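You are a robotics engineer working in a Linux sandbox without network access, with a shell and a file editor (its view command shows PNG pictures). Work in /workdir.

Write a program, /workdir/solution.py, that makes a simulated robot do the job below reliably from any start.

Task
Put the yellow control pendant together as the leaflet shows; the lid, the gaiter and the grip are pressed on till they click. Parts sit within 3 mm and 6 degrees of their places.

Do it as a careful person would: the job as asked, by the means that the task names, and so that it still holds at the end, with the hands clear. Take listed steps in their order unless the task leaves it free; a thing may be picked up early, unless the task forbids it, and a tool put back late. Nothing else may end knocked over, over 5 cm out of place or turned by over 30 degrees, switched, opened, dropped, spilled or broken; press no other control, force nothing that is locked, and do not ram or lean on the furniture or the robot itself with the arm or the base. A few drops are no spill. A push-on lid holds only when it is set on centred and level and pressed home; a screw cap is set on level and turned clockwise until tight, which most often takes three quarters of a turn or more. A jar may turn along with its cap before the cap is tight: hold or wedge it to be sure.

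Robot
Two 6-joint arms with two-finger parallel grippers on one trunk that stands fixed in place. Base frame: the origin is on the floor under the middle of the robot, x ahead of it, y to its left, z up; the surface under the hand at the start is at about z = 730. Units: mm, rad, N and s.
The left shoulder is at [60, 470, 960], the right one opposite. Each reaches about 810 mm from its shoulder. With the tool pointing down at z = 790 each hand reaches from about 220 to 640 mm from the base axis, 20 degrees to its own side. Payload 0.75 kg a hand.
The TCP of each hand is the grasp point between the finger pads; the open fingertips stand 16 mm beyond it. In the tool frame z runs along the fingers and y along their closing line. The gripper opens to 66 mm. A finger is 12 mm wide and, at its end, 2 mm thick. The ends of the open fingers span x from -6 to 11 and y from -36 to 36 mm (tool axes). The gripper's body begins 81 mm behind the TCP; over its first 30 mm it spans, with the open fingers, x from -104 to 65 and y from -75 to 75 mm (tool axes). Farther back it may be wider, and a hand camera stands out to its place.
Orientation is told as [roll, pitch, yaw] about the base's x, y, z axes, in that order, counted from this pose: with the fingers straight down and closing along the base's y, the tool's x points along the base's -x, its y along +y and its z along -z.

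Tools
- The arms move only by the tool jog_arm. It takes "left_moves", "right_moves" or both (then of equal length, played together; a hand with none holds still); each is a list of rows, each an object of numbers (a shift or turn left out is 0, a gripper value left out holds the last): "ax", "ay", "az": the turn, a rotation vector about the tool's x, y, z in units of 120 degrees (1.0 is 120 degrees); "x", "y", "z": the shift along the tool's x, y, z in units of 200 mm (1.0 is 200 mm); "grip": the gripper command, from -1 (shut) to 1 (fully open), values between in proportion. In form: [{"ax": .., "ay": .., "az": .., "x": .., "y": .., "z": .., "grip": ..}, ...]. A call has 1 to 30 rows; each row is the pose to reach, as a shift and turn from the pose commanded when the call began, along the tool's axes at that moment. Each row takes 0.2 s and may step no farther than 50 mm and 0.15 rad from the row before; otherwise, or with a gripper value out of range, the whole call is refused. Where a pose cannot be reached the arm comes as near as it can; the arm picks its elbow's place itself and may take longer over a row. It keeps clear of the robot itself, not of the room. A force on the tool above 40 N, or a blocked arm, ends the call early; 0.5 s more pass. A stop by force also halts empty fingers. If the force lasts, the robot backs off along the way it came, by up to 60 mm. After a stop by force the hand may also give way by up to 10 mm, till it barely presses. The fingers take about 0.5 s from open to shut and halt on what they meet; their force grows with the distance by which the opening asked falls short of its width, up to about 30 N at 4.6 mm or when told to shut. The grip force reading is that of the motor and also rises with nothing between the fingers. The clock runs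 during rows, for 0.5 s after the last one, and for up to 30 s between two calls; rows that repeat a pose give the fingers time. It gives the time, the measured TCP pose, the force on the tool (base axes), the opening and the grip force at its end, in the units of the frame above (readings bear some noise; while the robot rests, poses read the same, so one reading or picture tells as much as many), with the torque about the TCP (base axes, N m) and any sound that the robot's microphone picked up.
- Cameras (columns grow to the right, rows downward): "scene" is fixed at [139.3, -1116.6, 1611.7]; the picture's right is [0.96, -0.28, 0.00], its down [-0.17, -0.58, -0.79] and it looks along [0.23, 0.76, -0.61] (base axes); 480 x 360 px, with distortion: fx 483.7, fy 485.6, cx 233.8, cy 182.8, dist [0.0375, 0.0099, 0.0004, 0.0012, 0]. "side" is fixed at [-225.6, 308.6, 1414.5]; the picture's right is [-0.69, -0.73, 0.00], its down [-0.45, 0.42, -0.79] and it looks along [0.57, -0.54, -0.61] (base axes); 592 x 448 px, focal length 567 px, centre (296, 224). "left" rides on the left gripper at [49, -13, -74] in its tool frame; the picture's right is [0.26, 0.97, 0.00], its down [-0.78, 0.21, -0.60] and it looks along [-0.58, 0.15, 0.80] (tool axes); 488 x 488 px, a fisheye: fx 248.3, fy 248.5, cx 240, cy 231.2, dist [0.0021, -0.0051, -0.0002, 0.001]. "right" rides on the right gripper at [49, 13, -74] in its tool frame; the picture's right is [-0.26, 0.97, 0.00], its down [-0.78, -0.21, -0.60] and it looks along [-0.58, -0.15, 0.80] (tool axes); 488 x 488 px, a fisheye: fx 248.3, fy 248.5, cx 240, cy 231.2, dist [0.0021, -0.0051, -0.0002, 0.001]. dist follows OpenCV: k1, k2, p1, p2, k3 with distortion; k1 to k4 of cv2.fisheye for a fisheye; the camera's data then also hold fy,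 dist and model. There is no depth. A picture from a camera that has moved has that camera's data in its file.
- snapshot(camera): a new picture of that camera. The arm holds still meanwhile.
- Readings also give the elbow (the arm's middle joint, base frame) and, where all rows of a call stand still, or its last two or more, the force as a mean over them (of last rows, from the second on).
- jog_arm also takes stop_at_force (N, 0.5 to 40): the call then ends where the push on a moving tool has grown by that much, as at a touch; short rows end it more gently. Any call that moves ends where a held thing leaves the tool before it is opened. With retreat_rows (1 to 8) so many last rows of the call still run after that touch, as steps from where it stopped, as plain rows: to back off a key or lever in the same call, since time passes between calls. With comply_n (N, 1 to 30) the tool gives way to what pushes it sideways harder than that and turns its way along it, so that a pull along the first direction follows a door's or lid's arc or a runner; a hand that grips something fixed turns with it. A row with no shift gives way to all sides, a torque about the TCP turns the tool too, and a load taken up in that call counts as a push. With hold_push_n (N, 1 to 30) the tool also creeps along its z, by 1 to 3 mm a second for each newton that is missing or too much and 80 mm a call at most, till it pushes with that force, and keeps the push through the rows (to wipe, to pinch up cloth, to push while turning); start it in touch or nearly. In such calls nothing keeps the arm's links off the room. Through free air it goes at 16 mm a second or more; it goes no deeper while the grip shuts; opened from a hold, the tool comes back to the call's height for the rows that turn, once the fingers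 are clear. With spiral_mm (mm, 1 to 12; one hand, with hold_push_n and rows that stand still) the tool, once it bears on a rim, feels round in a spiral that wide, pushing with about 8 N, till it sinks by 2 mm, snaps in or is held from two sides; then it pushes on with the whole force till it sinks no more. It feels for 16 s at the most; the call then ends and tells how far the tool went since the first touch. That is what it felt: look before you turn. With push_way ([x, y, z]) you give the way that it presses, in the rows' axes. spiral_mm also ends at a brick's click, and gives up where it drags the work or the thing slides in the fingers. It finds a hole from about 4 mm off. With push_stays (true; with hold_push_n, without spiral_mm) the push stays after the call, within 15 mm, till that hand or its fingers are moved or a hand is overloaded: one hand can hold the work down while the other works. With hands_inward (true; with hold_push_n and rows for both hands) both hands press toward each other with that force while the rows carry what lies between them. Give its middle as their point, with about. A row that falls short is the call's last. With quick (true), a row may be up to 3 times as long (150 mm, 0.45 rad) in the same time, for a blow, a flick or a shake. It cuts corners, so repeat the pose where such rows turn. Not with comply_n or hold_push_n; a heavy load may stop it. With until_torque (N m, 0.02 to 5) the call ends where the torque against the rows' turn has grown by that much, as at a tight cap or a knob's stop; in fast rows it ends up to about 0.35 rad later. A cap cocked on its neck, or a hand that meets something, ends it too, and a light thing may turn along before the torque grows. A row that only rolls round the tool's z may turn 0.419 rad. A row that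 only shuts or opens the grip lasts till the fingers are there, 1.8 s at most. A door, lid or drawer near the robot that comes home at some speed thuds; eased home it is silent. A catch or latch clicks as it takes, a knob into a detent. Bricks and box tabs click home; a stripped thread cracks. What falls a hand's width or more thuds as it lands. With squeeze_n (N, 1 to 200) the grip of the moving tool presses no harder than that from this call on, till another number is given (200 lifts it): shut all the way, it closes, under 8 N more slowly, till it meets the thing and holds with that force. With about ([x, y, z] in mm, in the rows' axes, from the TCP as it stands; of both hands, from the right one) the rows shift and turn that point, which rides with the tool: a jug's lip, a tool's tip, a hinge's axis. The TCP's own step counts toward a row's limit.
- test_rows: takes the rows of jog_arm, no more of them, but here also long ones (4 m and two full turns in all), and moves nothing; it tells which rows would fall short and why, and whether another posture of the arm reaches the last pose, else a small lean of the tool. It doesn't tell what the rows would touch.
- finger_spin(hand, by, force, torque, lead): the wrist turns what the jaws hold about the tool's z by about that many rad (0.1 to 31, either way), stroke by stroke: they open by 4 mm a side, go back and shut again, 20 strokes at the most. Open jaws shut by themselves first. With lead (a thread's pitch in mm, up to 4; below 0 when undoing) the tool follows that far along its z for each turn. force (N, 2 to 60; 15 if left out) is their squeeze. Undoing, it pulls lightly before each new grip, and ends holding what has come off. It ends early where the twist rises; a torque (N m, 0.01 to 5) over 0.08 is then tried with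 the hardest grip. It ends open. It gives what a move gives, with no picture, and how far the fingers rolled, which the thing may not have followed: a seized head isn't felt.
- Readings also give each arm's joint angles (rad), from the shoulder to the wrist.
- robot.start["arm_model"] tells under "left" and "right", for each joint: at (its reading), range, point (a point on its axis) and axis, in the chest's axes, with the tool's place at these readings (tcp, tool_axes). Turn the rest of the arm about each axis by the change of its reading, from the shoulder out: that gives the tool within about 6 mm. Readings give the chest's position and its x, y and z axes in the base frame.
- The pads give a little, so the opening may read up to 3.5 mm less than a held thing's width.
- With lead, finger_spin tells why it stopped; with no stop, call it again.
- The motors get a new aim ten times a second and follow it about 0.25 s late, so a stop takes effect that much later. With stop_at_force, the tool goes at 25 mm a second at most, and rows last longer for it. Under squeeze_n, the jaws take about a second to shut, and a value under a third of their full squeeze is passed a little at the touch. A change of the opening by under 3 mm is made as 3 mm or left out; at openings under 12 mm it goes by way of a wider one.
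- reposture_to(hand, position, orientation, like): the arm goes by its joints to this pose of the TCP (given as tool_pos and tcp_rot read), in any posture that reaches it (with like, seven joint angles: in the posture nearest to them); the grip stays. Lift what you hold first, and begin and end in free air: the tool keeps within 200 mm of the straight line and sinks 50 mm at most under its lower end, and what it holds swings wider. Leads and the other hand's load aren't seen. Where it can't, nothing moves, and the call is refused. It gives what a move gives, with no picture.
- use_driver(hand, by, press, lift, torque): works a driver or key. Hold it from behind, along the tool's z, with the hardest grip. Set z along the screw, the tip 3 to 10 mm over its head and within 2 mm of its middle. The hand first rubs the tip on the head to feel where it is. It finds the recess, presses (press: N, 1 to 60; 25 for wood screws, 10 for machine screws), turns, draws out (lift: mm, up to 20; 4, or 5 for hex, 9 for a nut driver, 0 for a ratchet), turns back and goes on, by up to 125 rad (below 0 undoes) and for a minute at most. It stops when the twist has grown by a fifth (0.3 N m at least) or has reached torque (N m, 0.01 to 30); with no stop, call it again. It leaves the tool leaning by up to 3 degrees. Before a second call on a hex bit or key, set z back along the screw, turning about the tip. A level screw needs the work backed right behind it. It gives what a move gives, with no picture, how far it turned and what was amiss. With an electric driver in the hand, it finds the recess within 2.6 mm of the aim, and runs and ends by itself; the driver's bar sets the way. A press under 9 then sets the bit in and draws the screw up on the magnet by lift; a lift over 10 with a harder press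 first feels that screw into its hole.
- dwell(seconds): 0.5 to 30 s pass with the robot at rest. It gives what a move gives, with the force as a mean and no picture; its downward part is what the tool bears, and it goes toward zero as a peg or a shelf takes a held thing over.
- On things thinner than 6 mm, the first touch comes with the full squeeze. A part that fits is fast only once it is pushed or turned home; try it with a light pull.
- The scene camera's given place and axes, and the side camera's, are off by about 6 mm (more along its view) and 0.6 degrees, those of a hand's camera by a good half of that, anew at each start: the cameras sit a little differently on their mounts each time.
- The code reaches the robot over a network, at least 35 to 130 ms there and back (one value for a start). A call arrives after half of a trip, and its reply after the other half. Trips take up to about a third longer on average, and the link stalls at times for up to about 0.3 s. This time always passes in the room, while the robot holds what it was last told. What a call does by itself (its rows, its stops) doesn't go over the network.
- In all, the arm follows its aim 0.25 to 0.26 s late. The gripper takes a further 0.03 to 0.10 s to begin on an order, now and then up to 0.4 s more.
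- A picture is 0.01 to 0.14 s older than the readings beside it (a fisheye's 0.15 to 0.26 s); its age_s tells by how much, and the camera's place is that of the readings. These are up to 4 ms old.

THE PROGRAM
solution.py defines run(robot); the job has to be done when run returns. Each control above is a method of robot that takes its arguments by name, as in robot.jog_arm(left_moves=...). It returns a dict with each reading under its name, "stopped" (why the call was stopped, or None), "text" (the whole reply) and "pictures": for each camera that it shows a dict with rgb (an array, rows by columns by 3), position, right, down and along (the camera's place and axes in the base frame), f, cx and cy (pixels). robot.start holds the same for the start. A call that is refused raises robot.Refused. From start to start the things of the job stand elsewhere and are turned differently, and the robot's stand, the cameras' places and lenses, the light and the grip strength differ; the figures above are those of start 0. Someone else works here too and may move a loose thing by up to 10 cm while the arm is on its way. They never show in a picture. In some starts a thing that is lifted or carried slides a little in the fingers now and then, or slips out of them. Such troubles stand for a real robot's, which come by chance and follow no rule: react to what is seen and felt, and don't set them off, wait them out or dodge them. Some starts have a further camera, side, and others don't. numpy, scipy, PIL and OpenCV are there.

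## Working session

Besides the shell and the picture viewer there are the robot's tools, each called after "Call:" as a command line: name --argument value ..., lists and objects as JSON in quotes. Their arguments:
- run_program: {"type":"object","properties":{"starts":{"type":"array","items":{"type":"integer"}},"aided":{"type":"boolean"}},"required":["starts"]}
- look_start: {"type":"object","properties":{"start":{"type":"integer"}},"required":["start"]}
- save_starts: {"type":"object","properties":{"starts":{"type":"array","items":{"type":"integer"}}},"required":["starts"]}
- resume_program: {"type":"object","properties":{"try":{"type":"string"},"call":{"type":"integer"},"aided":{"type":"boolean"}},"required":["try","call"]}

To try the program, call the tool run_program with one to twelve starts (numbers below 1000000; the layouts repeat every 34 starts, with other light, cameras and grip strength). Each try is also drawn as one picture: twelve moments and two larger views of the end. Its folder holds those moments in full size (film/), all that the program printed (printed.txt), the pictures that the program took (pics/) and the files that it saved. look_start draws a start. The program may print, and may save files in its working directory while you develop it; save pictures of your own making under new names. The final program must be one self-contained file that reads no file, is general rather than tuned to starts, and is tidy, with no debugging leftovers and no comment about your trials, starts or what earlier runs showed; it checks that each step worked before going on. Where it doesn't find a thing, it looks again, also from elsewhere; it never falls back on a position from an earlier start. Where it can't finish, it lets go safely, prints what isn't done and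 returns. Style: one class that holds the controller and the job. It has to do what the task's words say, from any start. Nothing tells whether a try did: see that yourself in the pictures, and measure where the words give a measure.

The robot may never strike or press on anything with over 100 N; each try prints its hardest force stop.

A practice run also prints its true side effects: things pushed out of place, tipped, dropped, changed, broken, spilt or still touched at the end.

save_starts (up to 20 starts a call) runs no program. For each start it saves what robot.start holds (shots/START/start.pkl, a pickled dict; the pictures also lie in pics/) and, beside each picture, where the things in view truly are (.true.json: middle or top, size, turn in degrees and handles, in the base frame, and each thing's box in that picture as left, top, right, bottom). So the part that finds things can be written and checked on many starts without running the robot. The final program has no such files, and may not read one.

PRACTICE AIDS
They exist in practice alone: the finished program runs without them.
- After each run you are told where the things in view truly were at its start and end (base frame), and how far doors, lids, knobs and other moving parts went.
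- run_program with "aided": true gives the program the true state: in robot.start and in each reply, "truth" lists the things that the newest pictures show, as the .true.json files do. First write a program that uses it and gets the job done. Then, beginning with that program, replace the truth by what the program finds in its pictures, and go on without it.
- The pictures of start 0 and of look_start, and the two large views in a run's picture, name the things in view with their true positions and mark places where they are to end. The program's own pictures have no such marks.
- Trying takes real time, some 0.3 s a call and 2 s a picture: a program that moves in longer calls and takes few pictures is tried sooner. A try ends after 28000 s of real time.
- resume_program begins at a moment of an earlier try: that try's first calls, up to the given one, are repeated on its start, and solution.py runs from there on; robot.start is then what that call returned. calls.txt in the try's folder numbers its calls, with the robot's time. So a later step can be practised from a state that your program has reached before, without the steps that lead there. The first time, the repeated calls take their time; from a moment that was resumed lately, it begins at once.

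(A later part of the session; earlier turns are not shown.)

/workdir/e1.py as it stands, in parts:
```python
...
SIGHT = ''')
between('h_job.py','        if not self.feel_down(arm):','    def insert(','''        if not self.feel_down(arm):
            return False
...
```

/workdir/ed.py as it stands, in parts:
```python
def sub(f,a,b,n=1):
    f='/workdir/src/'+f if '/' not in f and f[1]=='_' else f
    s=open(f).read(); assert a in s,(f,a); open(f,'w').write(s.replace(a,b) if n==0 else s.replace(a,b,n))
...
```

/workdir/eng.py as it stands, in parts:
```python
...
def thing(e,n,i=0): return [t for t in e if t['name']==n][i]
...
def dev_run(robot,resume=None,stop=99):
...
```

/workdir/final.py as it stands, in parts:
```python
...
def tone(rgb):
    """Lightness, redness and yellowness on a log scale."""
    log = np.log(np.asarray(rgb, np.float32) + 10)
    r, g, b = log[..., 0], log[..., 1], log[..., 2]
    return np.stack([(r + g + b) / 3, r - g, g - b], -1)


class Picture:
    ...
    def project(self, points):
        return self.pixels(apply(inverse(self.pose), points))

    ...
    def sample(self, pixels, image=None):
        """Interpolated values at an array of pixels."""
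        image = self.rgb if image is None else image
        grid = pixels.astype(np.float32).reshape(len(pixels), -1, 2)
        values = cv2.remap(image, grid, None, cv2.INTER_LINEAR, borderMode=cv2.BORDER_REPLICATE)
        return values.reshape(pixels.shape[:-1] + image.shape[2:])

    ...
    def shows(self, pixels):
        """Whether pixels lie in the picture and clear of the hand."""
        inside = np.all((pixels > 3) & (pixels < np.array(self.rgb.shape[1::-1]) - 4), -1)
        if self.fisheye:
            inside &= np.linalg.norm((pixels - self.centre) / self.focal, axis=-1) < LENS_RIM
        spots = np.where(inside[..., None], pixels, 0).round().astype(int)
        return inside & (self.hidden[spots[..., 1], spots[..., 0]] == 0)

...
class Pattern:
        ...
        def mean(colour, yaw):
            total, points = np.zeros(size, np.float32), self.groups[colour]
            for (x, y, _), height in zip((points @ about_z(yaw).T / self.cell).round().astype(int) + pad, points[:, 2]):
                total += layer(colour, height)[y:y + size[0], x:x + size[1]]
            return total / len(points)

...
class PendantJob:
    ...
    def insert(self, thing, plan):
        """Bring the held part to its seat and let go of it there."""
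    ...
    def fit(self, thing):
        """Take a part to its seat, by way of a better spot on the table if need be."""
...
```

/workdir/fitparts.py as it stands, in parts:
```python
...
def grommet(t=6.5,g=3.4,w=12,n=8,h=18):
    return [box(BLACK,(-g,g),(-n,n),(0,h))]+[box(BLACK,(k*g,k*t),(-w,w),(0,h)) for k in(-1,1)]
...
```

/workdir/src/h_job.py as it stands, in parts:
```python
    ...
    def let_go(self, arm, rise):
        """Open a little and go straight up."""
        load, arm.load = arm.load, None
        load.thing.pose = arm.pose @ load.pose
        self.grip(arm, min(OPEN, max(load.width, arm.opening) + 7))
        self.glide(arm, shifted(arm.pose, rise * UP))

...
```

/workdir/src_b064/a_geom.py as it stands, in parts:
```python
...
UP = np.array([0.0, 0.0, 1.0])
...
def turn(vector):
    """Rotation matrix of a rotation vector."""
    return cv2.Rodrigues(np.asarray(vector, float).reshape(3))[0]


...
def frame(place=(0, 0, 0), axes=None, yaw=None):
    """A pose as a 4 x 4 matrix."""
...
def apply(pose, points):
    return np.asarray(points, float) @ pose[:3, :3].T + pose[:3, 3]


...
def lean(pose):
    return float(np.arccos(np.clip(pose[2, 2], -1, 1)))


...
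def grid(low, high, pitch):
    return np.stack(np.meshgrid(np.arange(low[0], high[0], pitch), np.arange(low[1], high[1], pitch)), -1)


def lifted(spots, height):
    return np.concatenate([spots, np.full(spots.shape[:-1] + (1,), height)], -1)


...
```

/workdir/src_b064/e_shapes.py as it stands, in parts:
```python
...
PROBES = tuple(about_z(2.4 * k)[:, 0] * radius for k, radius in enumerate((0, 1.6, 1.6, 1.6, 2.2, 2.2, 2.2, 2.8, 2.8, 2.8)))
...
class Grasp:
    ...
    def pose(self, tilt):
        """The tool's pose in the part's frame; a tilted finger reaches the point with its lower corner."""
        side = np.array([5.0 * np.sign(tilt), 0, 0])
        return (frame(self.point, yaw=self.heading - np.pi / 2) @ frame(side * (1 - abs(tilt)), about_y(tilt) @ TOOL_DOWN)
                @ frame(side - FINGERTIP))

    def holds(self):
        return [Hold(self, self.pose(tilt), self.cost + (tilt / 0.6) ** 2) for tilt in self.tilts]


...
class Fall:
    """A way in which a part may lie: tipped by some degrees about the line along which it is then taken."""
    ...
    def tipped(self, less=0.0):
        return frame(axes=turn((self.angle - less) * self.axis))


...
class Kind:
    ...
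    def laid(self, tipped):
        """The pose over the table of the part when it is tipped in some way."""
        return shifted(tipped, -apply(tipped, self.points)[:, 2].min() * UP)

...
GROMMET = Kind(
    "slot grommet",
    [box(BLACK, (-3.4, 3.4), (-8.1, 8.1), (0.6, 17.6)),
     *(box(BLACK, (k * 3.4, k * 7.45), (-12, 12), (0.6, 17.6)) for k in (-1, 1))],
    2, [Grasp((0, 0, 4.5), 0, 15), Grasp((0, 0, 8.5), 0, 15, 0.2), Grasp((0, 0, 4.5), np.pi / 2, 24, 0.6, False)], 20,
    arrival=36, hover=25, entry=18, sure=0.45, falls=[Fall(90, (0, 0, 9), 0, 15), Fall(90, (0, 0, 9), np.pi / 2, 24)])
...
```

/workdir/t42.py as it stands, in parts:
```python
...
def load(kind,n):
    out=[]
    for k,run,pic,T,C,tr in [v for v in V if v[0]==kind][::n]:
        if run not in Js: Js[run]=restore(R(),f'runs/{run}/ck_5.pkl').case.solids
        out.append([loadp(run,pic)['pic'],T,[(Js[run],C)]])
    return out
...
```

```bash
cd /workdir && sed -n 290,540p src/f_ctl.py
```

```text
    def support(self, thing, pictures, pose):
        """How well some pictures agree with a thing's pose, when each may be a little off on its own."""
        return np.mean([self.refit(thing, picture, pose, SEATED, NEAR[2:])[0] for picture in pictures])

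    def guesses(self, thing, pictures, area, fallen=False):
        """Poses within an area at which pictures show a thing's colours; a fallen one may lie in any way and on other things."""
        kind, stances = thing.kind, [frame(UP * height) for height in thing.kind.rests]
        if fallen:
            stances = [shifted(stance, height * UP) for height in (0, 20, 45)
                       for stance in (frame(), *(kind.laid(fall.tipped()) for fall in kind.falls))]
        patterns = [Pattern(thing.solids, stance) for stance in stances]
        for picture in pictures:
            blind = (TABLE, GOLD, MIRROR, patterns[0].main) if fallen else range(len(PALETTE))
            backdrop = picture.backdrop(self.surroundings(thing), blind)
            for pattern, stance in zip(patterns, stances):
                turns = LEAFLET_TURNS if kind is LEAFLET else (0, 2 * np.pi / (1 if lean(stance) else kind.symmetry))
                for score, place in pattern.match(picture, *backdrop, area, turns):
                    place = place if thing.pose is None or fallen else kind.turned_like(place, thing.pose)
                    for yaw in (0, np.pi) if kind in (BOARD, LID) and not lean(stance) else (0,):
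                        yield score, picture, place @ frame(yaw=yaw) @ stance

    def candidates(self, thing, pictures, area, **how):
        """Poses that a thing may have within an area, each with how well its colours and its edges agree."""
        for score, picture, pose in self.guesses(thing, pictures, area):
            yield (score, 1.0, pose) if thing is self.leaflet else (score, *self.refit(thing, picture, pose, **how))

    def find(self, thing, pictures, **how):
        """Look for a thing all over some pictures; tells whether they show it."""
        area = LEAFLET_AREA if thing is self.leaflet else WORK_AREA
        found = self.candidates(thing, pictures, area, **how)
        confidence, pose = best_of((score * agreement, pose) for score, agreement, pose in found)
        self.note('find', thing.kind.name, confidence, None if pose is None else self.versus(thing, pose))
        if confidence > thing.kind.sure:
            thing.pose = pose
        return confidence > thing.kind.sure

    def locate(self, thing, picture, **how):
        """Find a thing again, where it was or nearby; tells whether the picture shows it."""
        agreement, pose = self.refit(thing, picture, thing.pose, **how)
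        first = agreement  # dev
        if agreement < 0.72:
            found = self.candidates(thing, [picture], thing.pose[:2, 3] + [[-130], [130]], **how)
            agreement, pose = best_of([(agreement, pose), *((fit - 0.08, other) for score, fit, other in found
                                                           if score * fit > 0.7 * thing.kind.sure)])
        self.note('locate', thing.kind.name, first, agreement, gap(thing.pose, pose) * [1, 1, 1, 1e3, 1e3, 1e3])
        if agreement > 0.3:
            thing.pose = pose
        return agreement > 0.3

    def review(self, picture, *without, within=300):
        """Follow up things that a picture should show and does not; tells whether one has moved."""
        moved = False
        for thing in self.things:
            if thing.pose is None or thing in (self.leaflet, *without) or norm(thing.pose[:3, 3] - picture.pose[:3, 3]) > within:
                continue
            if picture.shows(picture.project(apply(thing.pose, thing.kind.points))).mean() > 0.7:
                before = thing.pose
                if self.refit(thing, picture, before)[0] < 0.3 and self.locate(thing, picture):
                    moved |= differ(before, thing.pose, 10, 0.3)
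        return moved

    def search(self, things):
        """Look for some things all over the table, twice if need be; gives those still missing."""
        for spots, roll in zip(SWEEPS, (0, 0.9)):
            if things:
                pictures = self.sweep(spots, roll)
                things = [thing for thing in things if not self.find(thing, pictures)]
        return things

    def take_stock(self):
        """After a surprise, see anew where the case is and what lies round the place of the surprise."""
        place, self.surprise = self.surprise, None
        if place is not None:
            pictures = self.sweep([self.case.pose[:2, 3], place], 0)
            if not any(self.locate(self.case, picture, reaches=FAR) for picture in pictures) and self.search([self.case]):
                raise Trouble("the case was not found")
            for picture in pictures:
                self.review(picture, self.case, within=420)

    def fit_fallen(self, thing, pictures, guesses):
        """For the likeliest guesses of a fallen part: the score, how well pictures agree, and the pose that is fitted to them.

        A pose in which the part lies squarely on the table is trusted more than others.
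        """
        points = thing.kind.points
        for score, source, guess in sorted(guesses, key=lambda guess: -guess[0])[:20]:
            guessed = apply(guess, points)[:, 2]
            grounded = int(guessed.min() < TABLE_HEIGHT + 10)
            for spread, reaches, handicap in [(ON_TABLE, NEAR, 0)] * grounded + [(DROPPED, FAR, 0.02)]:
                pose = self.refit(thing, pictures or source, guess, spread, reaches)[1]
                placed = apply(pose, points)
                if handicap and not (grounded and np.abs(placed[:, 2] - guessed).max() < 3.5):
                    handicap = 0.1
                if min(clearance(placed, self.scene(thing)), placed[:, 2].min() - TABLE_HEIGHT) > -4:
                    yield score, self.support(thing, pictures or [source], pose) - handicap, pose

    def examine(self, thing, place):
        """Look from three sides at a place where a fallen part may lie; tells whether it does."""
        for arm in sorted(self.arms, key=lambda arm: norm(place - arm.shoulder) + 150 * (arm is self.left)):
            pictures = list(islice(filter(None, (self.view(arm, place, *view) for view in SEAT_VIEWS + HIGH_VIEWS)), 3))
            if len(pictures) > 1:
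                guesses = list(self.guesses(thing, pictures, place[:2] + [[-60], [60]], True))
                if norm((place - thing.goal[:3, 3])[:2]) < 30:
                    guesses += [(1.0, None, pose) for pose in (thing.goal, *thing.perches)]
                agreement, pose = best_of(fit[1:] for fit in self.fit_fallen(thing, pictures, guesses))
                self.note('examine', thing.kind.name, agreement, None if pose is None else self.versus(thing, pose))
                thing.pose = pose if agreement > 0.25 + thing.kind.sure / 2 else None
                break
        return thing.pose is not None

    def recover(self, thing):
        """Find a part that was dropped or has gone: in its seat, where it was last, or anywhere on the table."""
        if norm((thing.lost_at - thing.goal[:3, 3])[:2]) < 30 and self.examine(thing, thing.goal[:3, 3]):
            return
        for spots, roll in zip(([thing.lost_at[:2]], *SWEEPS), (0, 0, 0.9)):
            fits = self.fit_fallen(thing, None, self.guesses(thing, self.sweep(spots, roll), WORK_AREA, True))
            tried = []
            for score, agreement, pose in sorted(fits, key=lambda fit: -fit[0] * fit[1]):
                if score * agreement > 0.3 * thing.kind.sure and all(norm(pose[:2, 3] - place) > 50 for place in tried):
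                    self.note('suspect', thing.kind.name, score, agreement, self.versus(thing, pose))
                    tried.append(pose[:2, 3])
                    if len(tried) <= 2 and self.examine(thing, pose[:3, 3]):
                        return
        raise Trouble(f"the {thing.kind.name} was not found")

    def see_load(self, arm, picture):
        """Fit the pose of a held part, which may have slid or swung in the fingers; tells whether it still sits well."""
        load, kind, firm = arm.load, arm.load.thing.kind, abs(arm.opening - arm.load.seen_at) < 0.8
        held, spin = arm.pose @ load.pose, SPIN * (kind is KEYPAD)
        moved = [shifted(held, -drop * UP) for drop in (8, 16, 26, 38)]
        if kind in (BOARD, LID):
            moved += [arm.pose @ frame(FINGERTIP, about_y(angle)) @ frame(-FINGERTIP) @ load.pose for angle in SWINGS]
        solids, best, clear, found = load.shape(arm.opening), 0.25, False, None
        for guess, spread, reaches, handicap in ((held, HELD, NEAR[-2:], 0), (held, HELD + spin, NEAR, 0.1 * firm),
                                                 *((guess, SLID + spin, FAR, 0.08 + 0.17 * firm) for guess in (held, *moved))):
            if best + handicap > 0.9 or guess is not held and best > 0.4:
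                break
            pose, agreement, _ = fit_shape(picture, solids, guess, information_in(load.pose, spread, FINGERTIP), self.scene(), reaches)
            if agreement - handicap > best and not differ(guess, pose, 14, 0.6):
                best, clear, found = agreement - handicap, agreement > 0.55 or not firm, inverse(arm.pose) @ pose
        self.note('load', best, clear, None if found is None else gap(load.pose, found) * [1, 1, 1, 1e3, 1e3, 1e3], arm.opening)
        if not clear:
            return firm and (found is not None or kind is not LID)
        load.pose, load.seen_at = found, arm.opening
        return not differ(held, arm.pose @ found, np.inf, 0.3)

    def see_on_work(self, thing, pictures):
        """Fit the pose of a part that lies in its seat or near it; gives how well the pictures agree."""
        kind = thing.kind
        fits = [self.refit(thing, pictures, thing.goal, SEATED)]
        seated = self.support(thing, pictures, fits[0][1])
        self.note('SEAT', kind.name, len(pictures), fits[0][0], seated, gap(thing.goal, fits[0][1]) * [1, 1, 1, 1e3, 1e3, 1e3], kind.apart(fits[0][1], thing.goal), self.versus(thing))
        for guess in (thing.pose, *thing.perches) if fits[0][0] < 0.75 and len(pictures) > 1 else ():
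            agreement, pose = self.refit(thing, pictures, guess, ASKEW, FAR)
            self.note('  perch', agreement, self.support(thing, pictures, pose), kind.apart(pose, thing.goal)) if agreement > fits[0][0] else 0
            rests = abs(clearance(apply(pose, kind.points), self.scene(thing))) < 3
            if rests and not differ(guess, pose, 25, 0.7) and self.support(thing, pictures, pose) > seated + 0.06:
                fits.append((agreement - 0.12, pose))
        thing.pose = best_of(fits)[1]
        return self.support(thing, pictures, thing.pose)

    # ------------------------------------------------------------ getting ready

    def find_fingers(self, arm):
        """Learn the seat of a hand's camera from the outline of its fingers."""
        information = np.diag(MOUNT_SPREAD ** -2.0)
        for opening in (24, OPEN):
            self.grip(arm, opening)
            picture = self.look(arm)
            picture.hidden[:HAND_ROW] = 0
            tool, _, information = fit_shape(picture, fingers(round(arm.opening)), arm.pose, information, reaches=FAR)
            arm.mount = inverse(tool) @ picture.pose
            self.note('fingers', arm.side, _, arm.mount[:3, 3])
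        arm.finger_sighting = inverse(arm.mount), surety(information, [0.3, 0.3, 0.3, 0.005, 0.005, 0.005])

    def calibrate(self):
        """Fit both arms' offsets, their cameras' seats and the case's pose to all sightings; gives the misfit that is left."""
        def misfits(change):
            case = self.case.pose @ step(change[:6])
            return np.r_[case[2, :2] / 0.001, (case[2, 3] - TABLE_HEIGHT) / 0.5,
                         self.right.misfits(change[6:18], case), self.left.misfits(change[18:], case)]

        scale = np.repeat([1, 0.01, *2 * [0.01, 0.01, 1, 0.01]], 3)
        fit = least_squares(misfits, np.zeros(30), x_scale=scale, ftol=1e-3, max_nfev=20)
        self.case.pose = self.case.pose @ step(fit.x[:6])
        for arm, change in zip(self.arms, np.split(fit.x[6:], 2)):
            arm.offsets, arm.mount = arm.offsets + change[:6], arm.mount @ step(change[6:])
        self.note('calib', np.degrees(self.right.offsets), np.degrees(self.left.offsets), self.case.pose[:3, 3], np.degrees(heading(self.case.pose)), fit.fun.std())
        return fit.fun.std()

    @staticmethod
    def label_evidence(picture, pose):
        """Above zero if a picture shows the label on the case's front wall or a bare back wall; below zero the other way round."""
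        evidence = 0.0
        for sign, turned in zip((1, -1), CASE.turns):
            wall = pose @ turned
            middle, beside = apply(wall, LABEL), apply(wall, LABEL + np.sign(LABEL) * [50, 0, 0])
            facing, pixels = unit(middle - picture.pose[:3, 3]) @ wall[:3, 1], picture.project(np.stack([middle, beside]))
            paler = np.diff(tone(picture.sample(pixels))[..., 2], axis=0)[0]
            evidence += sign * np.mean((paler - 0.3) * picture.shows(pixels).all(0) * (facing - 0.15).clip(0))
        return evidence

    def learn_arms(self):
        """Learn the arms' errors and the case's pose from views of the case; tells whether these agree."""
        for spot in [(430, -170), *SWEEPS[0][::-1]]:
            pictures = self.sweep([spot], 0)
            self.find(self.leaflet, pictures)
            if self.find(self.case, pictures, spread=UNSURE, reaches=FAR):
                break
        else:
            return False
        label = 0.0
        for arm in self.arms:
            for view in CASE_VIEWS[arm.side]:
                picture, expected = self.view(arm, apply(self.case.pose, 30 * UP), *view), self.case.pose
                if picture and self.locate(self.case, picture, spread=UNSURE, reaches=FAR):
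                    seen, _, information = fit_shape(picture, CASE.solids, self.case.pose, UNSURE, reaches=NEAR[2:])
                    arm.sightings.append((arm.reading, inverse(picture.pose) @ seen, surety(information, [0.2] * 3 + [0.0015] * 3)))
                    label += self.label_evidence(picture, seen)
                    self.case.pose = expected
                    if self.calibrate() > 2.6:
                        return False
        self.note('label', label)
        self.case.pose = self.case.pose @ CASE.turns[int(label < 0)]
        return len(self.right.sightings) >= 4 and len(self.left.sightings) >= 2 and abs(label) > 0.02

    def get_ready(self):
        """Learn the robot's own errors, and find all the things."""
        for arm in self.arms[::-1]:
            self.park(arm)
            self.find_fingers(arm)
        mounts = [arm.mount for arm in self.arms]
        for _ in range(4):
            for arm, mount in zip(self.arms, mounts):
                arm.offsets, arm.mount, arm.sightings = np.zeros(6), mount, []
            if self.learn_arms():
                break
        else:
            raise Trouble("the case was not seen clearly")
        self.search([thing for thing in self.things if thing is not self.case])
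        feet = np.vstack([apply(pose, skin(solids, 50)) for solids, pose in self.scene()])
        self.table = np.percentile(feet[feet[:, 2] < TABLE_HEIGHT + 14, :2], (0, 100), 0).clip((STAND_FRONT + 10, -np.inf))
```

```bash
cd /workdir && cat src/e_shapes.py
```

```text
# ---------------------------------------------------------------- the hand and the things

OPEN = 66.0
FINGERTIP = np.array([2.0, 0.0, 15.5])
BLADE = [(8.5, 0.1, 14.8), (-1.2, 0, 14.3), (8.5, 1.7, 14.8), (-1.2, 1.6, 14.3), (-26.6, 7.1, -57), (-26.6, 19, -57),
         (26.5, 6, -48.3), (18, 22, -32)]
KNUCKLE = [(19 + 8.9 * np.cos(a), y, -51.1 + 8.9 * np.sin(a)) for a in np.arange(12) * np.pi / 6 for y in (8, 26.4)]
ROOT = [(x, y, z) for x in (-17.7, 20) for y in (7.3, 26.4) for z in (-58, -85)]
PAD = [(x, y, z) for x in (-6, 6) for y in (0, 2) for z in (0, 15.5)]
HAND_POINTS = skin([box(BLACK, (-19, 14), (-75, 75), (-111, -74)), box(BLACK, (-30, 30), (-38, 38), (-200, -100)),
                    box(BLACK, (-105, -20), (-23, 23), (-155, -99)), box(BLACK, (20, 64), (-26, 26), (-100, -68))], 10)
# The robot's own stand is a slab that overhangs the table's near edge.
STAND_FRONT, STAND_TOP = 177.0, 836.5
STAND = [box(MIRROR, (-200, STAND_FRONT), (-800, 800), (TABLE_HEIGHT, STAND_TOP))]


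@lru_cache(maxsize=None)
def fingers(opening, pieces=(0, 1, 2)):
    """The two fingers in the tool's frame."""
    return [Hull(BLACK, (np.array((BLADE, KNUCKLE, ROOT, PAD)[piece]) + [0, opening / 2, 0]) * [1, side, 1])
            for piece in pieces for side in (-1, 1)]


@lru_cache(maxsize=None)
def finger_points(opening):
    return np.vstack([skin(fingers(opening, (0, 3)), 4), skin(fingers(opening, (1, 2)), 20)])


def off_stand(points):
    """How far some points keep ahead of the stand or above it."""
    return float(np.maximum(points[:, 0] - STAND_FRONT, points[:, 2] - STAND_TOP).min())


def walls(colour, outer, inner, zs, x=0.0):
    """A rectangular frame, given by its outer and inner half sizes."""
    return [solid for k in (-1, 1) for solid in (
        box(colour, (x - outer[0], x + outer[0]), (k * inner[1], k * outer[1]), zs),
        box(colour, (x + k * inner[0], x + k * outer[0]), (-inner[1], inner[1]), zs))]


def case_shape():
    solids = [box(PLATE, (-110, 110), (-48, 48), (0.8, 11.8)), box(YELLOW, (-87.2, 87.2), (-21.3, 21.3), (11.8, 16))]
    for k in (-1, 1):
        solids += [box(YELLOW, (-93.1, 93.1), (k * 21.3, k * 27.1), (11.8, 44)),
                   box(YELLOW, (-88.6, 88.6), (k * 21.3, k * 23), (44, 47.4)),
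                   box(YELLOW, (k * 87.2, k * 93.1), (-21.3, 21.3), (11.8, 26)),
                   Round(MIRROR, 3, (16, 41.4), k * POST), Round(STEEL, 2.1, (41.4, 42.4), k * POST)]
        for j in (-1, 1):
            solids += [box(YELLOW, (k * 87.2, k * 93.1), (j * 8.45, j * 21.3), (26, 44)),
                       box(YELLOW, (k * 87.2, k * 88.6), (j * 13.2, j * 21.3), (44, 47.4))]
    return solids


def leaflet_shape():
    """A pale wedge with the yellow drawings of the steps on its face."""
    drawings = [(-153, 197), (-51, 193), (51, 197), (153, 190), (-165, 103), (-52, 110), (50, 125), (140, 105),
                (-165, 28), (-88, 20), (50, 48), (150, 43)]
    return [Hull(TABLE, [(x, y, z) for x in (-210, 210) for y, z in ((-96, 0), (96, 0), (57, 265))]),
            *(Hull(YELLOW, [(x + i, 0.577 * (z + j) - 96 - k, z + j) for i in (-25, 25) for j in (-8, 8) for k in (0, 1)])
              for x, z in drawings)]


# A place on the table that both hands reach.
RELAY = (300, -30)
POST, KEYS, STICK, LID_FACE = 62.0, -25.0, 36.0, 11.0
LABEL = np.array([(x, -27.1, z) for x in np.linspace(-27, 27, 10) for z in (25, 29, 33)])
TILTS = tuple(np.radians([sign * angle for angle in (0, 10, 19, 26, 31, 36, 41, 47) for sign in (1, -1)][1:]))
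# Further tilts, for a part that leans away from the hand.
STEEP = tuple(np.radians([sign * angle for angle in (55, 62, 69) for sign in (1, -1)]))
# Small turns of the hand about its fingertips, which a part follows as the fingers shut.
SKEWS = [frame(FINGERTIP, turn([x, 0, z])) @ frame(-FINGERTIP) for x in (0, 0.1, -0.1, 0.2, -0.2) for z in (0, 0.1, -0.1, 0.2, -0.2)]
SWAYS = (0, 0.15, -0.15, 0.3, -0.3, 0.45, -0.45)
ROUND, ALONG, ACROSS = 24, (0.0, np.pi), (np.pi / 2, -np.pi / 2)
ON_TABLE = (4, 4, 0.6, 0.004, 0.004, 0.12)
# How widely a part that catches is rubbed about, try by try.
RUBS = (1.8, 2.5, 3.5, 4.5, 5, 6, 6, 6)
# Wide rubs on the stick would pull the gaiter loose, so the grip is tried at spots round its seat instead.
PROBES = tuple(about_z(2.4 * k)[:, 0] * radius for k, radius in enumerate((0, 1.6, 1.6, 1.6, 2.2, 2.2, 2.2, 2.8, 2.8, 2.8)))


@dataclass
class Grasp:
    """The lowest point of a part that the fingertips reach, which way they close on it, and how wide it is there."""
    point: tuple
    heading: float
    width: float
    cost: float = 0.0
    seats: bool = True
    tilts: tuple = TILTS

    def pose(self, tilt):
        """The tool's pose in the part's frame; a tilted finger reaches the point with its lower corner."""
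        side = np.array([5.0 * np.sign(tilt), 0, 0])
        return (frame(self.point, yaw=self.heading - np.pi / 2) @ frame(side * (1 - abs(tilt)), about_y(tilt) @ TOOL_DOWN)
                @ frame(side - FINGERTIP))

    def holds(self):
        return [Hold(self, self.pose(tilt), self.cost + (tilt / 0.6) ** 2) for tilt in self.tilts]


@dataclass(eq=False)
class Hold:
    """A grasp at some tilt, with the tool's pose in the part's frame."""
    grasp: Grasp
    pose: np.ndarray
    cost: float


class Fall:
    """A way in which a part may lie: tipped by some degrees about the line along which it is then taken."""

    def __init__(self, degrees, point, heading, width):
        self.angle, self.axis, grasp = np.radians(degrees), about_z(heading)[:, 0], Grasp(point, heading, width, seats=False)
        level = frame(point) @ inverse(self.tipped())
        self.holds = [Hold(grasp, level @ Grasp(-4 * UP, heading + flip, width).pose(tilt), (tilt / 0.6) ** 2)
                      for flip in ALONG for tilt in TILTS]

    def tipped(self, less=0.0):
        return frame(axes=turn((self.angle - less) * self.axis))


@dataclass(eq=False)
class Kind:
    """A kind of thing; it looks the same after a turn by a whole circle divided by its symmetry.

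    Heights above its seat: it comes in at arrival, is lined up at hover, meets the work at entry, is led by the work
    below guided and is let go at drop.
    Pictures must agree by sure for it to count as found, and by proof for it to count as seated.
    """
    name: str
    solids: list
    symmetry: int = 1
    grasps: tuple = ()
    squeeze: float = 15.0
    arrival: float = 0.0
    hover: float = 0.0
    entry: float = 0.0
    guided: float = 0.0
    drop: float = 0.0
    tolerance: float = 3.2
    clicks: bool = False
    soft: bool = False
    sure: float = 0.3
    proof: float = 0.0
    rests: tuple = (0,)
    spread: tuple = ON_TABLE
    falls: tuple = ()
    rubs: tuple = RUBS
    probes: tuple = PROBES[:1] * 3

    def __post_init__(self):
        self.guided = self.guided or min(self.entry - 3, 20)
        self.points = skin(self.solids, 9)
        self.turns = [frame(yaw=2 * np.pi * k / self.symmetry) for k in range(self.symmetry)]
        self.height = max(solid.high[2] for solid in self.solids)
        inner = lifted(grid(self.points.min(0), self.points.max(0), 9).reshape(-1, 2), self.height / 2)
        self.bulk = np.vstack([self.points, inner[Delaunay(self.points[:, :2]).find_simplex(inner[:, :2]) >= 0]])

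    def laid(self, tipped):
        """The pose over the table of the part when it is tipped in some way."""
        return shifted(tipped, -apply(tipped, self.points)[:, 2].min() * UP)

    def laid_like(self, pose):
        """Poses over the table, in several directions, in which the part is tipped as it is in some pose."""
        return [self.laid(frame(axes=pose[:3, :3], yaw=k * np.pi / 3)) for k in range(6)]

    def loose_holds(self, pose, depth):
        """Holds that reach so far past the middle of a small part, from all sides and however it lies; narrow ones are best."""
        holds, floor = [], (self.points @ pose[2, :3]).min()
        for yaw, sway, tilt in product(np.arange(24) * np.pi / 12, SWAYS, TILTS) if np.ptp(self.points, axis=0).max() < 52 else ():
            axes = pose[:3, :3].T @ about_z(yaw) @ turn([sway, 0, 0]) @ about_y(tilt) @ TOOL_DOWN
            points = self.points @ axes
            middle, width = axes @ (points.min(0) + points.max(0)) / 2, np.ptp(points[:, 1])
            tool = frame(middle, axes) @ frame(depth * UP - FINGERTIP)
            if width < OPEN - 8 and (apply(tool, finger_points(round(width + 5))) @ pose[2, :3]).min() > floor + 0.5:
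                holds.append(Hold(Grasp(middle, yaw, width, seats=False), tool, width / 3 + tilt ** 2 + 3 * sway ** 2))
        return holds

    def turned_like(self, pose, other):
        """Of the poses that look the same as one, the nearest to another."""
        pose = min((pose @ turn for turn in self.turns), key=lambda same: norm(gap(same, other)[3:]))
        return pose @ frame(yaw=gap(pose, other)[5]) if self.symmetry == ROUND else pose

    def apart(self, pose, seat):
        """How far the farthest of its points lies beside or above its place in a seat."""
        misses = apply(self.turned_like(pose, seat), self.points) - apply(seat, self.points)
        return np.linalg.norm(np.maximum(misses, [-np.inf, -np.inf, 0]), axis=1).max()


CASE = Kind("case", case_shape(), 2, spread=(3, 3, 1, 0.004, 0.004, 0.03))
GROMMET = Kind(
    "slot grommet",
    [box(BLACK, (-3.4, 3.4), (-8.1, 8.1), (0.6, 17.6)),
     *(box(BLACK, (k * 3.4, k * 7.45), (-12, 12), (0.6, 17.6)) for k in (-1, 1))],
    2, [Grasp((0, 0, 4.5), 0, 15), Grasp((0, 0, 8.5), 0, 15, 0.2), Grasp((0, 0, 4.5), np.pi / 2, 24, 0.6, False)], 20,
    arrival=36, hover=25, entry=18, sure=0.45, falls=[Fall(90, (0, 0, 9), 0, 15), Fall(90, (0, 0, 9), np.pi / 2, 24)])
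DAMPER = Kind(
    "damper ring", [Round(RED, 8, (0, 11.7)), Round(BLACK, 3.5, (11.7, 11.75))],
    ROUND, [Grasp((0, 0, 3.5), 0, 16), Grasp((0, 0, 7), 0, 16, 1.0, False)], 5,
    arrival=44, hover=31, entry=26.5, drop=14, soft=True, falls=[Fall(90, (0, 0, 6), 0, 16)])
BOARD = Kind(
    "joystick board",
    [box(GREEN, (-71, 71), (-18, 18), (0, 2.1), [(-POST, 0, 3.8), (POST, 0, 3.8)]),
     box(BLACK, (STICK - 11, STICK + 11), (-10.8, 10.8), (2.1, 14)), Round(MIRROR, 4, (14, 75), STICK),
     *walls(WHITE, (26.6, 16.5), (23.7, 13.6), (2.1, 6), KEYS), *(Round(GOLD, 5.9, (2.1, 2.3), KEYS + x) for x in (-12, 12))],
    1, [*(Grasp((STICK, 0, 5.5), heading, 22) for heading in ALONG + ACROSS),
        *(Grasp((STICK, 0, 35), k * np.pi / 4, 8, 1.5, False, TILTS + STEEP) for k in range(8))], 30,
    arrival=36, hover=23, entry=14.5, sure=0.25, rests=(5,), spread=(5, 5, 5, 0.16, 0.16, 0.1),
    falls=[Fall(101, (STICK, 0, 26), heading, 8) for heading in ALONG])
KEYPAD = Kind(
    "keypad",
    [box(GREY, (-23.4, 23.4), (-13.4, 13.4), (0.5, 4)), *(Round(GREY, (7.85, 7.55), (4, 27), x) for x in (-12, 12))],
    2, [*(Grasp((12, 0, 15.5), heading, 16) for heading in ACROSS), Grasp((0, 0, 15.5), 0, 40, 0.5, False)], 15,
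    arrival=80, hover=7.5, entry=4, sure=0.25, proof=0.55, falls=[Fall(102.6, (0, 0, 17), 0, 40)])
GASKET = Kind(
    "gasket", walls(BLUE, (93, 27), (89.2, 23.2), (1, 3.2)),
    2, [*(Grasp((x, 0, 0.5), heading, 54, x / 80) for x in (0, 35, 70) for heading in ACROSS),
        *(Grasp((91.1, 0, 0.5), heading, 3.8, 1.5, False) for heading in ALONG),
        *(Grasp((0, 25.1, 0.5), heading, 3.8, 1.5, False) for heading in ACROSS)], 10,
    arrival=72, hover=72, entry=4, tolerance=2.4, soft=True, sure=0.4, rests=(12, 0), spread=(5, 5, 3, 0.02, 0.02, 0.06))
LID = Kind(
    "lid",
    [box(YELLOW, (-93, 93), (-27, 27), (6.8, LID_FACE), [(KEYS - 12, 0, 9.5), (KEYS + 12, 0, 9.5), (STICK, 0, 11)]),
     Round(YELLOW, 14, (LID_FACE, 15.5), STICK, bore=11)],
    1, [*(Grasp((x, 0, 4.3), heading, 54, abs(x) / 100) for x in (0, -30, 30) for heading in ACROSS),
        *(Grasp((x, 0, 4.3), heading, 54, 0.7, False) for x in (-60, 60) for heading in ACROSS),
        *(Grasp((STICK, 0, 11.8), k * np.pi / 4, 28, 1.0, False) for k in range(8))], 30,
    arrival=72, hover=13, entry=7, clicks=True)
GAITER = Kind(
    "gaiter",
    [Round(BLACK, 21.9, (0, 2.8)), Round(BLACK, 18.4, (2.8, 7)), Round(BLACK, (18.4, 10.1), (7, 27)), Round(BLACK, 7, (27, 33.8))],
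    ROUND, [Grasp((0, 0, 30.3), 0, 14)], 15,
    arrival=62, hover=55, entry=24, guided=3, clicks=True, sure=0.5, falls=[Fall(115.7, (0, 0, 2), 0, 44)])
COLLAR = Kind(
    "collar", [Round(STEEL, 25.2, (9.2, 9.5), bore=19.6)],
    ROUND, [Grasp((0, 0, 2), 0, 50.5)], 15, arrival=58, hover=24, entry=5, sure=0.35)
GRIP = Kind(
    "grip",
    [Round(RED, (9.4, 12.4), (0, 4)), Round(RED, 12.4, (4, 20)), Round(RED, (12.4, 10.8), (20, 25)), Round(RED, (10.8, 6), (25, 27))],
    ROUND, [Grasp((0, 0, 7.5), 0, 25)], 20, arrival=28, hover=19, entry=15, guided=8, clicks=True, soft=True, sure=0.55,
    falls=[Fall(90, (0, 0, 13), 0, 25)], rubs=(1.8, 2), probes=PROBES)
REST = Kind(
    "board rest", [*(box(WOOD, (x - 7, x + 7), (-75, 75), (0, 12)) for x in (-40, 40)), box(WOOD, (-33, 33), (-12, 12), (0, 4))],
    2, sure=0.22)
LEAFLET = Kind("leaflet", leaflet_shape())
# Where the fingertips stand to press on a part that is in its seat; the collar bears on the gaiter and the lid.
TOPS = {COLLAR: Grasp((0, 0, 9.5), 0, 43), GRIP: Grasp((0, 0, 27), 0, 4)}
PLAINEST = [CASE, LEAFLET, LID, REST, BOARD, GASKET, GAITER, GRIP, COLLAR, KEYPAD, GROMMET, DAMPER]


class Thing:
    """A thing on the table; a part has its seat in the frame of the thing that takes it."""

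    def __init__(self, kind, base=None, seat=(0, 0, 0)):
        self.kind, self.solids, self.base, self.seat, self.pose = kind, list(kind.solids), base, frame(seat), None
        self.lost_at, self.deeper, self.snagged, self.proof = np.array([*RELAY, TABLE_HEIGHT]), 0.0, False, kind.proof
        self.holds, self.probe = [hold for grasp in kind.grasps for hold in grasp.holds()], PROBES[0]

    def distrust(self, failed):
        """Make a failed hold less attractive."""
        for hold in self.holds:
            hold.cost += 0.2 * (hold is failed) + 0.3 * (hold.grasp is failed.grasp)

    def lose(self, place):
        self.pose, self.lost_at = None, place[:3, 3]

    def top(self, pose, grasp):
        """How far the part at some pose stands above the point of a grasp."""
        return apply(pose, self.kind.points)[:, 2].max() - apply(pose, grasp.point)[2]

    @property
    def goal(self):
        return self.base.goal @ self.seat @ frame(self.probe) if self.base else self.pose

    @property
    def perches(self):
        """Poses in which it may be caught on the rim of its seat."""
        return [self.goal @ frame((x, y, self.kind.entry)) for x, y in ((0, 0), (-6, 0), (6, 0), (0, -6), (0, 6))]


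@dataclass
class Load:
    """A part in a hand: its pose in the tool's frame, its width, its turn in the seat, and the opening when it was last seen."""
    thing: Thing
    pose: np.ndarray
    width: float
    turn: np.ndarray
    seen_at: float = 0.0

    def points(self, tool):
        """Points all over it, with the tool at some pose."""
        return apply(tool @ self.pose, self.thing.kind.points)

    def shape(self, opening):
        """Its solids, squashed between the fingers if it is soft."""
        kind, across = self.thing.kind, self.pose[1, :3]
        loss = 1 - (opening + 0.075 * kind.squeeze) / self.width
        if not kind.soft or loss < 0.03 or self.width < 10:
            return kind.solids
        return [Moved(solid, frame(axes=np.eye(3) - loss * np.outer(across, across))) for solid in kind.solids]


@dataclass
class Plan:
    """How an arm takes a part and sets it down, with the part's turn at both ends; with no spot it goes to its seat."""
    cost: float
    arm: Arm
    hold: Hold
    margin: float
    first_turn: np.ndarray
    last_turn: np.ndarray
    spot: np.ndarray = None


def cheapest(plans):
    return min(plans, key=lambda plan: plan.cost)


def cramped(spot, kind, scene):
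    """The cost of standing a part close to other things."""
    return 2 * max(0, 1 - clearance(apply(spot, kind.points), scene) / 16) ** 2
```

```bash
cd /workdir && sed -n 1,110p src/a_geom.py && cat ed.py && cat dev_solution.py && grep -n "def dev_run" -A45 eng.py
```

```text
import re
from dataclasses import dataclass
from functools import cached_property, lru_cache
from itertools import islice, product

import cv2
import numpy as np
from scipy import ndimage
from scipy.optimize import least_squares
from scipy.spatial import ConvexHull, Delaunay
from scipy.spatial.transform import Rotation

# ---------------------------------------------------------------- geometry

UP = np.array([0.0, 0.0, 1.0])
TOOL_DOWN = np.diag([-1.0, 1.0, -1.0])


def unit(v):
    v = np.asarray(v, float)
    return v / (np.linalg.norm(v, axis=-1, keepdims=True) + 1e-12)


def norm(v):
    return float(np.linalg.norm(v))


def turn(vector):
    """Rotation matrix of a rotation vector."""
    return cv2.Rodrigues(np.asarray(vector, float).reshape(3))[0]


def turn_vector(matrix):
    """Rotation vector of a rotation matrix."""
    spin = np.array([matrix[2, 1] - matrix[1, 2], matrix[0, 2] - matrix[2, 0], matrix[1, 0] - matrix[0, 1]]) / 2
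    cosine = (np.trace(matrix[:3, :3]) - 1) / 2
    if cosine < -0.9:
        return Rotation.from_matrix(matrix[:3, :3]).as_rotvec()
    return spin * np.arctan2(norm(spin) + 1e-12, cosine) / (norm(spin) + 1e-12)


def about_y(angle):
    c, s = np.cos(angle), np.sin(angle)
    return np.array([[c, 0, s], [0, 1, 0], [-s, 0, c]])


def about_z(angle):
    c, s = np.cos(angle), np.sin(angle)
    return np.array([[c, -s, 0], [s, c, 0], [0, 0, 1]])


def frame(place=(0, 0, 0), axes=None, yaw=None):
    """A pose as a 4 x 4 matrix."""
    pose = np.eye(4)
    pose[:3, 3] = place
    if axes is not None:
        pose[:3, :3] = axes
    if yaw is not None:
        pose[:3, :3] = turn(UP * yaw) @ pose[:3, :3]
    return pose


def inverse(pose):
    return frame(-pose[:3, :3].T @ pose[:3, 3], pose[:3, :3].T)


def apply(pose, points):
    return np.asarray(points, float) @ pose[:3, :3].T + pose[:3, 3]


def step(change):
    """The pose of a shift and a turn, given as six numbers."""
    return frame(change[:3], turn(change[3:]))


def gap(start, end):
    """The shift and turn from one pose to another, in the first one's axes."""
    between = inverse(start) @ end
    return np.r_[between[:3, 3], turn_vector(between)]


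def stages(start, end, shift, angle):
    """Poses on the straight way from one to another, no farther apart than a shift and an angle."""
    change = gap(start, end)
    count = int(max(norm(change[:3]) / shift, norm(change[3:]) / angle)) + 1
    return [start @ step(change * k / count) for k in range(1, count + 1)]


def shifted(pose, by):
    return frame(by) @ pose


def heading(pose):
    return float(np.arctan2(pose[1, 0], pose[0, 0]))


def bearing(start, end):
    return float(np.arctan2(end[1] - start[1], end[0] - start[0]))


def lean(pose):
    return float(np.arccos(np.clip(pose[2, 2], -1, 1)))


def differ(first, second, shift, angle):
    """Whether two poses are farther apart than a shift or an angle."""
    change = gap(first, second)
    return norm(change[:3]) > shift or norm(change[3:]) > angle


def sub(f,a,b,n=1):
    f='/workdir/src/'+f if '/' not in f and f[1]=='_' else f
    s=open(f).read(); assert a in s,(f,a); open(f,'w').write(s.replace(a,b) if n==0 else s.replace(a,b,n))
def between(f,a,b,new):
    f='/workdir/src/'+f; s=open(f).read(); i=s.index(a); j=s.index(b,i) if b else len(s); open(f,'w').write(s[:i]+new+s[j:])
import sys; sys.path.insert(0,'/workdir')
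from eng import *
def run(robot): dev_run(robot)
196:def dev_run(robot,resume=None,stop=99):
197-    import traceback
198-    tolog()
199-    if resume: J=restore(robot,resume); J.get_ready=lambda:None
200-    else: J=PendantJob(Spy2(robot)); J.robot.job=J
201-    cls=PendantJob; fit=cls.fit; look=cls.look; K=[0]
202-    def fit2(s,th):
203-        if th not in s.things: return
204-        i=s.parts.index(th); g=s.__dict__.pop('get_ready',None); checkpoint(s,i)
205-        if i>=stop: raise Trouble('dev stop')
206-        print('=====',i,th.kind.name,'cpu %.0f'%time.process_time()); return fit(s,th)
207-    def look2(s,arm):
208-        p=look(s,arm); K[0]+=1
209-        d=dict(p.__dict__); d['rgb']=cv2.imencode('.png',p.rgb.astype(np.uint8))[1]; d['hidden']=np.packbits(p.hidden)
210-        pickle.dump(dict(pic=d,tool=arm.pose,side=arm.side,opening=arm.opening,load=arm.load and (arm.load.thing.kind.name,arm.load.pose),
211-             things=[(t.kind.name,t.pose) for t in s.things],placed=[(t.kind.name,t.goal) for t in s.parts if t not in s.things],truth=list(s.robot.known.values())),open('p%03d.pkl'%s.robot.pics,'wb'))
212-        return p
213-    cls.fit=fit2; cls.look=look2
214-    try: J.run()
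215-    except Exception: print(traceback.format_exc()); builtins.print('CRASH',traceback.format_exc()[-300:])
216-    L=open('log.txt').read().splitlines()
217-    builtins.print('\n'.join(l.split(' TRUE')[0][:100].replace('TROUBLE ','') for l in L if re.search('TROUBLE|Stopped|put together|withdrawing|RESULT FAIL',l) and 'test drop' not in l)[:420],'cpu %.0f'%time.process_time())
218-def loadp(run,i):
219-    d=sorted(glob.glob(f'/workdir/runs/{run}*'))[-1]; D=pickle.load(open(f'{d}/p{i:03d}.pkl','rb')); q=D['pic']
220-    q['rgb']=cv2.imdecode(q['rgb'],1); q['hidden']=np.unpackbits(q['hidden']).reshape(488,488); D['pic']=aspic(q); return D
221-KINDS={k.name:k for k in NAMES.values()}
```

```bash
cd /workdir && python - <<'E'
from ed import *
sub('e_shapes.py','''falls=[Fall(90, (0, 0, 9), 0, 15), Fall(90, (0, 0, 9), np.pi / 2, 24)])
''','''falls=[Fall(90, (0, 0, 9), 0, 15), Fall(90, (0, 0, 9), np.pi / 2, 24), Fall(180, (0, 0, 9), 0, 15)])
# Upside down, a grommet has the same outline; the face that is then on top shows two dark seams.
UPSIDE_DOWN, GROMMET_TOP = frame(18.2 * UP, turn([np.pi, 0, 0])), lifted(grid((-6.5, -6), (6.6, 6), 0.25), 17.6)
''')
sub('e_shapes.py','''    arrival=36, hover=25, entry=18, sure=0.45, falls=[Fall(90''','''    arrival=36, hover=25, entry=18, sure=0.45,
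    falls=[Fall(90''')
sub('e_shapes.py','''        self.holds, self.probe = [hold for grasp in kind.grasps for hold in grasp.holds()], PROBES[0]
''','''        self.holds, self.probe, self.released = [hold for grasp in kind.grasps for hold in grasp.holds()], PROBES[0], frame()
''')
sub('h_job.py','''        load.thing.pose = arm.pose @ load.pose
''','''        load.thing.pose = load.thing.released = arm.pose @ load.pose
''')
sub('f_ctl.py','''(kind.laid(fall.tipped()) for fall in kind.falls))]''','''(kind.laid(fall.tipped()) for fall in kind.falls if fall.angle < np.pi))]''')
sub('f_ctl.py','''    def examine(self, thing, place):
''','''    def way_up(self, grommet, pictures):
        """Which of two poses that look alike a grommet has; its seams tell if it stands, or else how it was let go."""
        upright, flipped = sorted((grommet.pose, grommet.pose @ UPSIDE_DOWN), key=lean)
        if lean(upright) > 0.9:
            return max(upright, flipped, key=lambda pose: pose[:3, 2] @ grommet.released[:3, 2])
        seams = []
        for picture in pictures:
            pixels = picture.project(apply(upright, GROMMET_TOP))
            if picture.shows(pixels).all():
                profile = tone(picture.sample(pixels))[..., 0].mean(0)
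                dips = np.minimum(profile[:-12], profile[12:]) - profile[6:-6]
                seams.append(min(dips[:12].max(), dips[-12:].max()))
        self.note('seams', seams)
        return flipped if sum(seams) > 0.08 * len(seams) else upright

    def examine(self, thing, place):
''')
sub('f_ctl.py','''                thing.pose = pose if agreement > 0.25 + thing.kind.sure / 2 else None
''','''                thing.pose = pose if agreement > 0.25 + thing.kind.sure / 2 else None
                if thing.kind is GROMMET and thing.pose is not None:
                    thing.pose = self.way_up(thing, pictures)
''')
E
grep -n "def grid" -A8 src/a_geom.py; grep -n "def lifted" -A4 src/a_geom.py; sed -n 120,196p eng.py
```

```text
128:def grid(low, high, pitch):
129-    return np.stack(np.meshgrid(np.arange(low[0], high[0], pitch), np.arange(low[1], high[1], pitch)), -1)
130-
131-
132-def lifted(spots, height):
133-    return np.concatenate([spots, np.full(spots.shape[:-1] + (1,), height)], -1)
134-
135-
136-# ---------------------------------------------------------------- shapes
132:def lifted(spots, height):
133-    return np.concatenate([spots, np.full(spots.shape[:-1] + (1,), height)], -1)
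134-
135-
136-# ---------------------------------------------------------------- shapes
        if t['name'] in NAMES and NAMES[t['name']].grasps and (names is None or NAMES[t['name']] in names):
            print('   TRUE',t['name'],apply(inverse(J.robot.case),t['centre']),'yaw',wrap(t['yaw']-np.degrees(heading(J.robot.case)),360),'tilt',t['tilt'],t['foot_top_z'])
def checkpoint(J,name):
    r=J.robot; J.robot=None
    for t in J.things: t.kind=t.kind.name
    pickle.dump((J,r.n),open(f'ck_{name}.pkl','wb')); KINDS={k.name:k for k in NAMES.values()}
    for t in J.things: t.kind=KINDS[t.kind]
    J.robot=r; print('CHECKPOINT',name,'call',r.n)
def restore(robot,f):
    J,n=pickle.load(open(f,'rb')); KINDS={k.name:k for k in NAMES.values()}
    for t in J.things: t.kind=KINDS[t.kind]
    J.robot=Spy(robot,n); return J
_fit=fit_shape; _count=[0]
def overlays(on=True):
    def fit(picture,solids,guess,spread,scene=(),*a,**k):
        r=_fit(picture,solids,guess,spread,scene,*a,**k)
        if picture.fisheye:
            P=apply(r[0],np.mean([s.middle for s in solids],0)); half=max(22,1.15*max(norm(apply(r[0],s.middle)-P)+s.radius*.8 for s in solids))
            im=show(picture,[(solids,r[0])],P,min(half,norm(P-picture.pose[:3,3])*.85),330,scene); _count[0]+=1
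            cv2.putText(im,'%d: %.2f'%(_count[0],r[1]),(4,16),0,.5,(255,255,255),1); dv.save('f%03d.jpg'%_count[0],im); print('  fit#%d'%_count[0],end=' ')
        return r
    globals()['fit_shape']=fit if on else _fit

def axes(az,tilt,yaw): return about_z(az)@about_y(-tilt)@about_z(yaw-az)@TOOL_DOWN

def versus(J,th,pose=None):
    """truth beside an estimate (pose given) or in the case's frame"""
    tr=getattr(J.robot,'known',None)
    if not tr: return ''
    c=[t for k,t in tr.items() if NAMES.get(t['name']) is th.kind]
    if not c: return 'no truth'
    if pose is not None:
        P=apply(pose,[0,0,th.kind.height/2]); t=min(c,key=lambda t:norm(P-t['centre']))
        return 'err %s yaw %.0f tilt %d/%d'%(np.round(P-t['centre']),wrap(np.degrees(heading(pose))-t['yaw'],360/th.kind.symmetry if th.kind is not CASE else 360),np.degrees(lean(pose)),t['tilt'])
    C=[t for t in tr.values() if t['name']=='pendant case']
    if not C: return 'no case'
    C=tpose(C[0]); G=(inverse(J.case.pose)@th.goal)[:3,3]+[0,0,th.kind.height/2]
    t=min(c,key=lambda t:norm(apply(inverse(C),t['centre'])-G))
    return 'TRUE %s yaw %.0f tilt %d at %s'%(np.round(apply(inverse(C),t['centre'])-G,1),wrap(t['yaw']-np.degrees(heading(C)),360/th.kind.symmetry),t['tilt'],t['centre'])
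PendantJob.versus=versus
class Spy2(Spy):
    def __init__(s,robot,n=0):
        Spy.__init__(s,robot,n); s.known={}; s.learn(robot.start.get('truth'))
    def learn(s,tr):
        used=set()
        for t in sorted(tr or [],key=lambda t:min([norm(np.subtract(t['centre'],u['centre'])) for u in s.known.values() if u['name']==t['name']] or [0])):
            if t['name'] not in NAMES: continue
            keys=[k for k,u in s.known.items() if u['name']==t['name'] and k not in used]
            k=min(keys,key=lambda k:norm(np.subtract(t['centre'],s.known[k]['centre'])),default=None)
            twin=t['name'] in('slot grommet','damper ring') and sum(u['name']==t['name'] for u in s.known.values())<2
            if k is None or twin and norm(np.subtract(t['centre'],s.known[k]['centre']))>3: k=len(s.known)
            else:
                u=s.known[k]; J=getattr(s,'job',None); held=J and any(a.load and NAMES[t['name']] is a.load.thing.kind for a in J.arms)
                if not held and (norm(np.subtract(t['centre'],u['centre']))>2.5 or abs(t['tilt']-u['tilt'])>3): print('   MOVED',t['name'],u['centre'],u['yaw'],u['tilt'],'->',t['centre'],t['yaw'],t['tilt'])
            s.known[k]=t; used.add(k)
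    def __getattr__(s,name):
        if name in('job','known'): raise AttributeError(name)
        g=Spy.__getattr__(s,name)
        def h(**k):
            r=g(**k)
            if name=='snapshot':
                s.learn(r.get('truth')); print('   pic',s.pics,'call',s.n)
            return r
        return h
def checkpoint(J,name):
    r=J.robot; J.robot=None; reply=J.reply; J.reply={'time':reply['time']}; T=set(J.things+J.parts)
    for t in T: t.kind=t.kind.name
    pickle.dump((J,r.n,r.known),open(f'ck_{name}.pkl','wb')); KINDS={k.name:k for k in NAMES.values()}
    for t in T: t.kind=KINDS[t.kind]
    J.robot=r; J.reply=reply; print('CHECKPOINT',name,'call',r.n)
def restore(robot,f):
    J,n,known=pickle.load(open(f,'rb')); KINDS={k.name:k for k in NAMES.values()}
    for t in set(J.things+J.parts):
        t.lost_at=np.array([300,-30,730.]) if t.__dict__.get('lost_at') is None else t.lost_at; t.__dict__.setdefault('deeper',0.); t.__dict__.setdefault('proof',KINDS[t.kind].proof); t.__dict__.setdefault('snagged',False); t.kind=KINDS[t.kind]; t.holds=Thing(t.kind).holds
        if t is not J.case: t.solids=list(t.kind.solids)
    J.robot=Spy2(robot,n); J.robot.known=known; J.robot.job=J; return J
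def dev_run(robot,resume=None,stop=99):
```

```bash
cd /workdir && cat > fliptest.py <<'E'
import sys; sys.path.insert(0,'/workdir')
from eng import *
def run(robot):
    cls=PendantJob; fit=cls.fit
    def fit2(s,th):
        if th.kind is GROMMET and th.pose is not None:
            th.pose=th.pose@UPSIDE_DOWN; s.note('FORCED belief: upside down')
        return fit(s,th)
    cls.fit=fit2
    dev_run(robot,stop=2)
E
cp fliptest.py solution.py; python -c "import fliptest"
```

```text
(no output)
```

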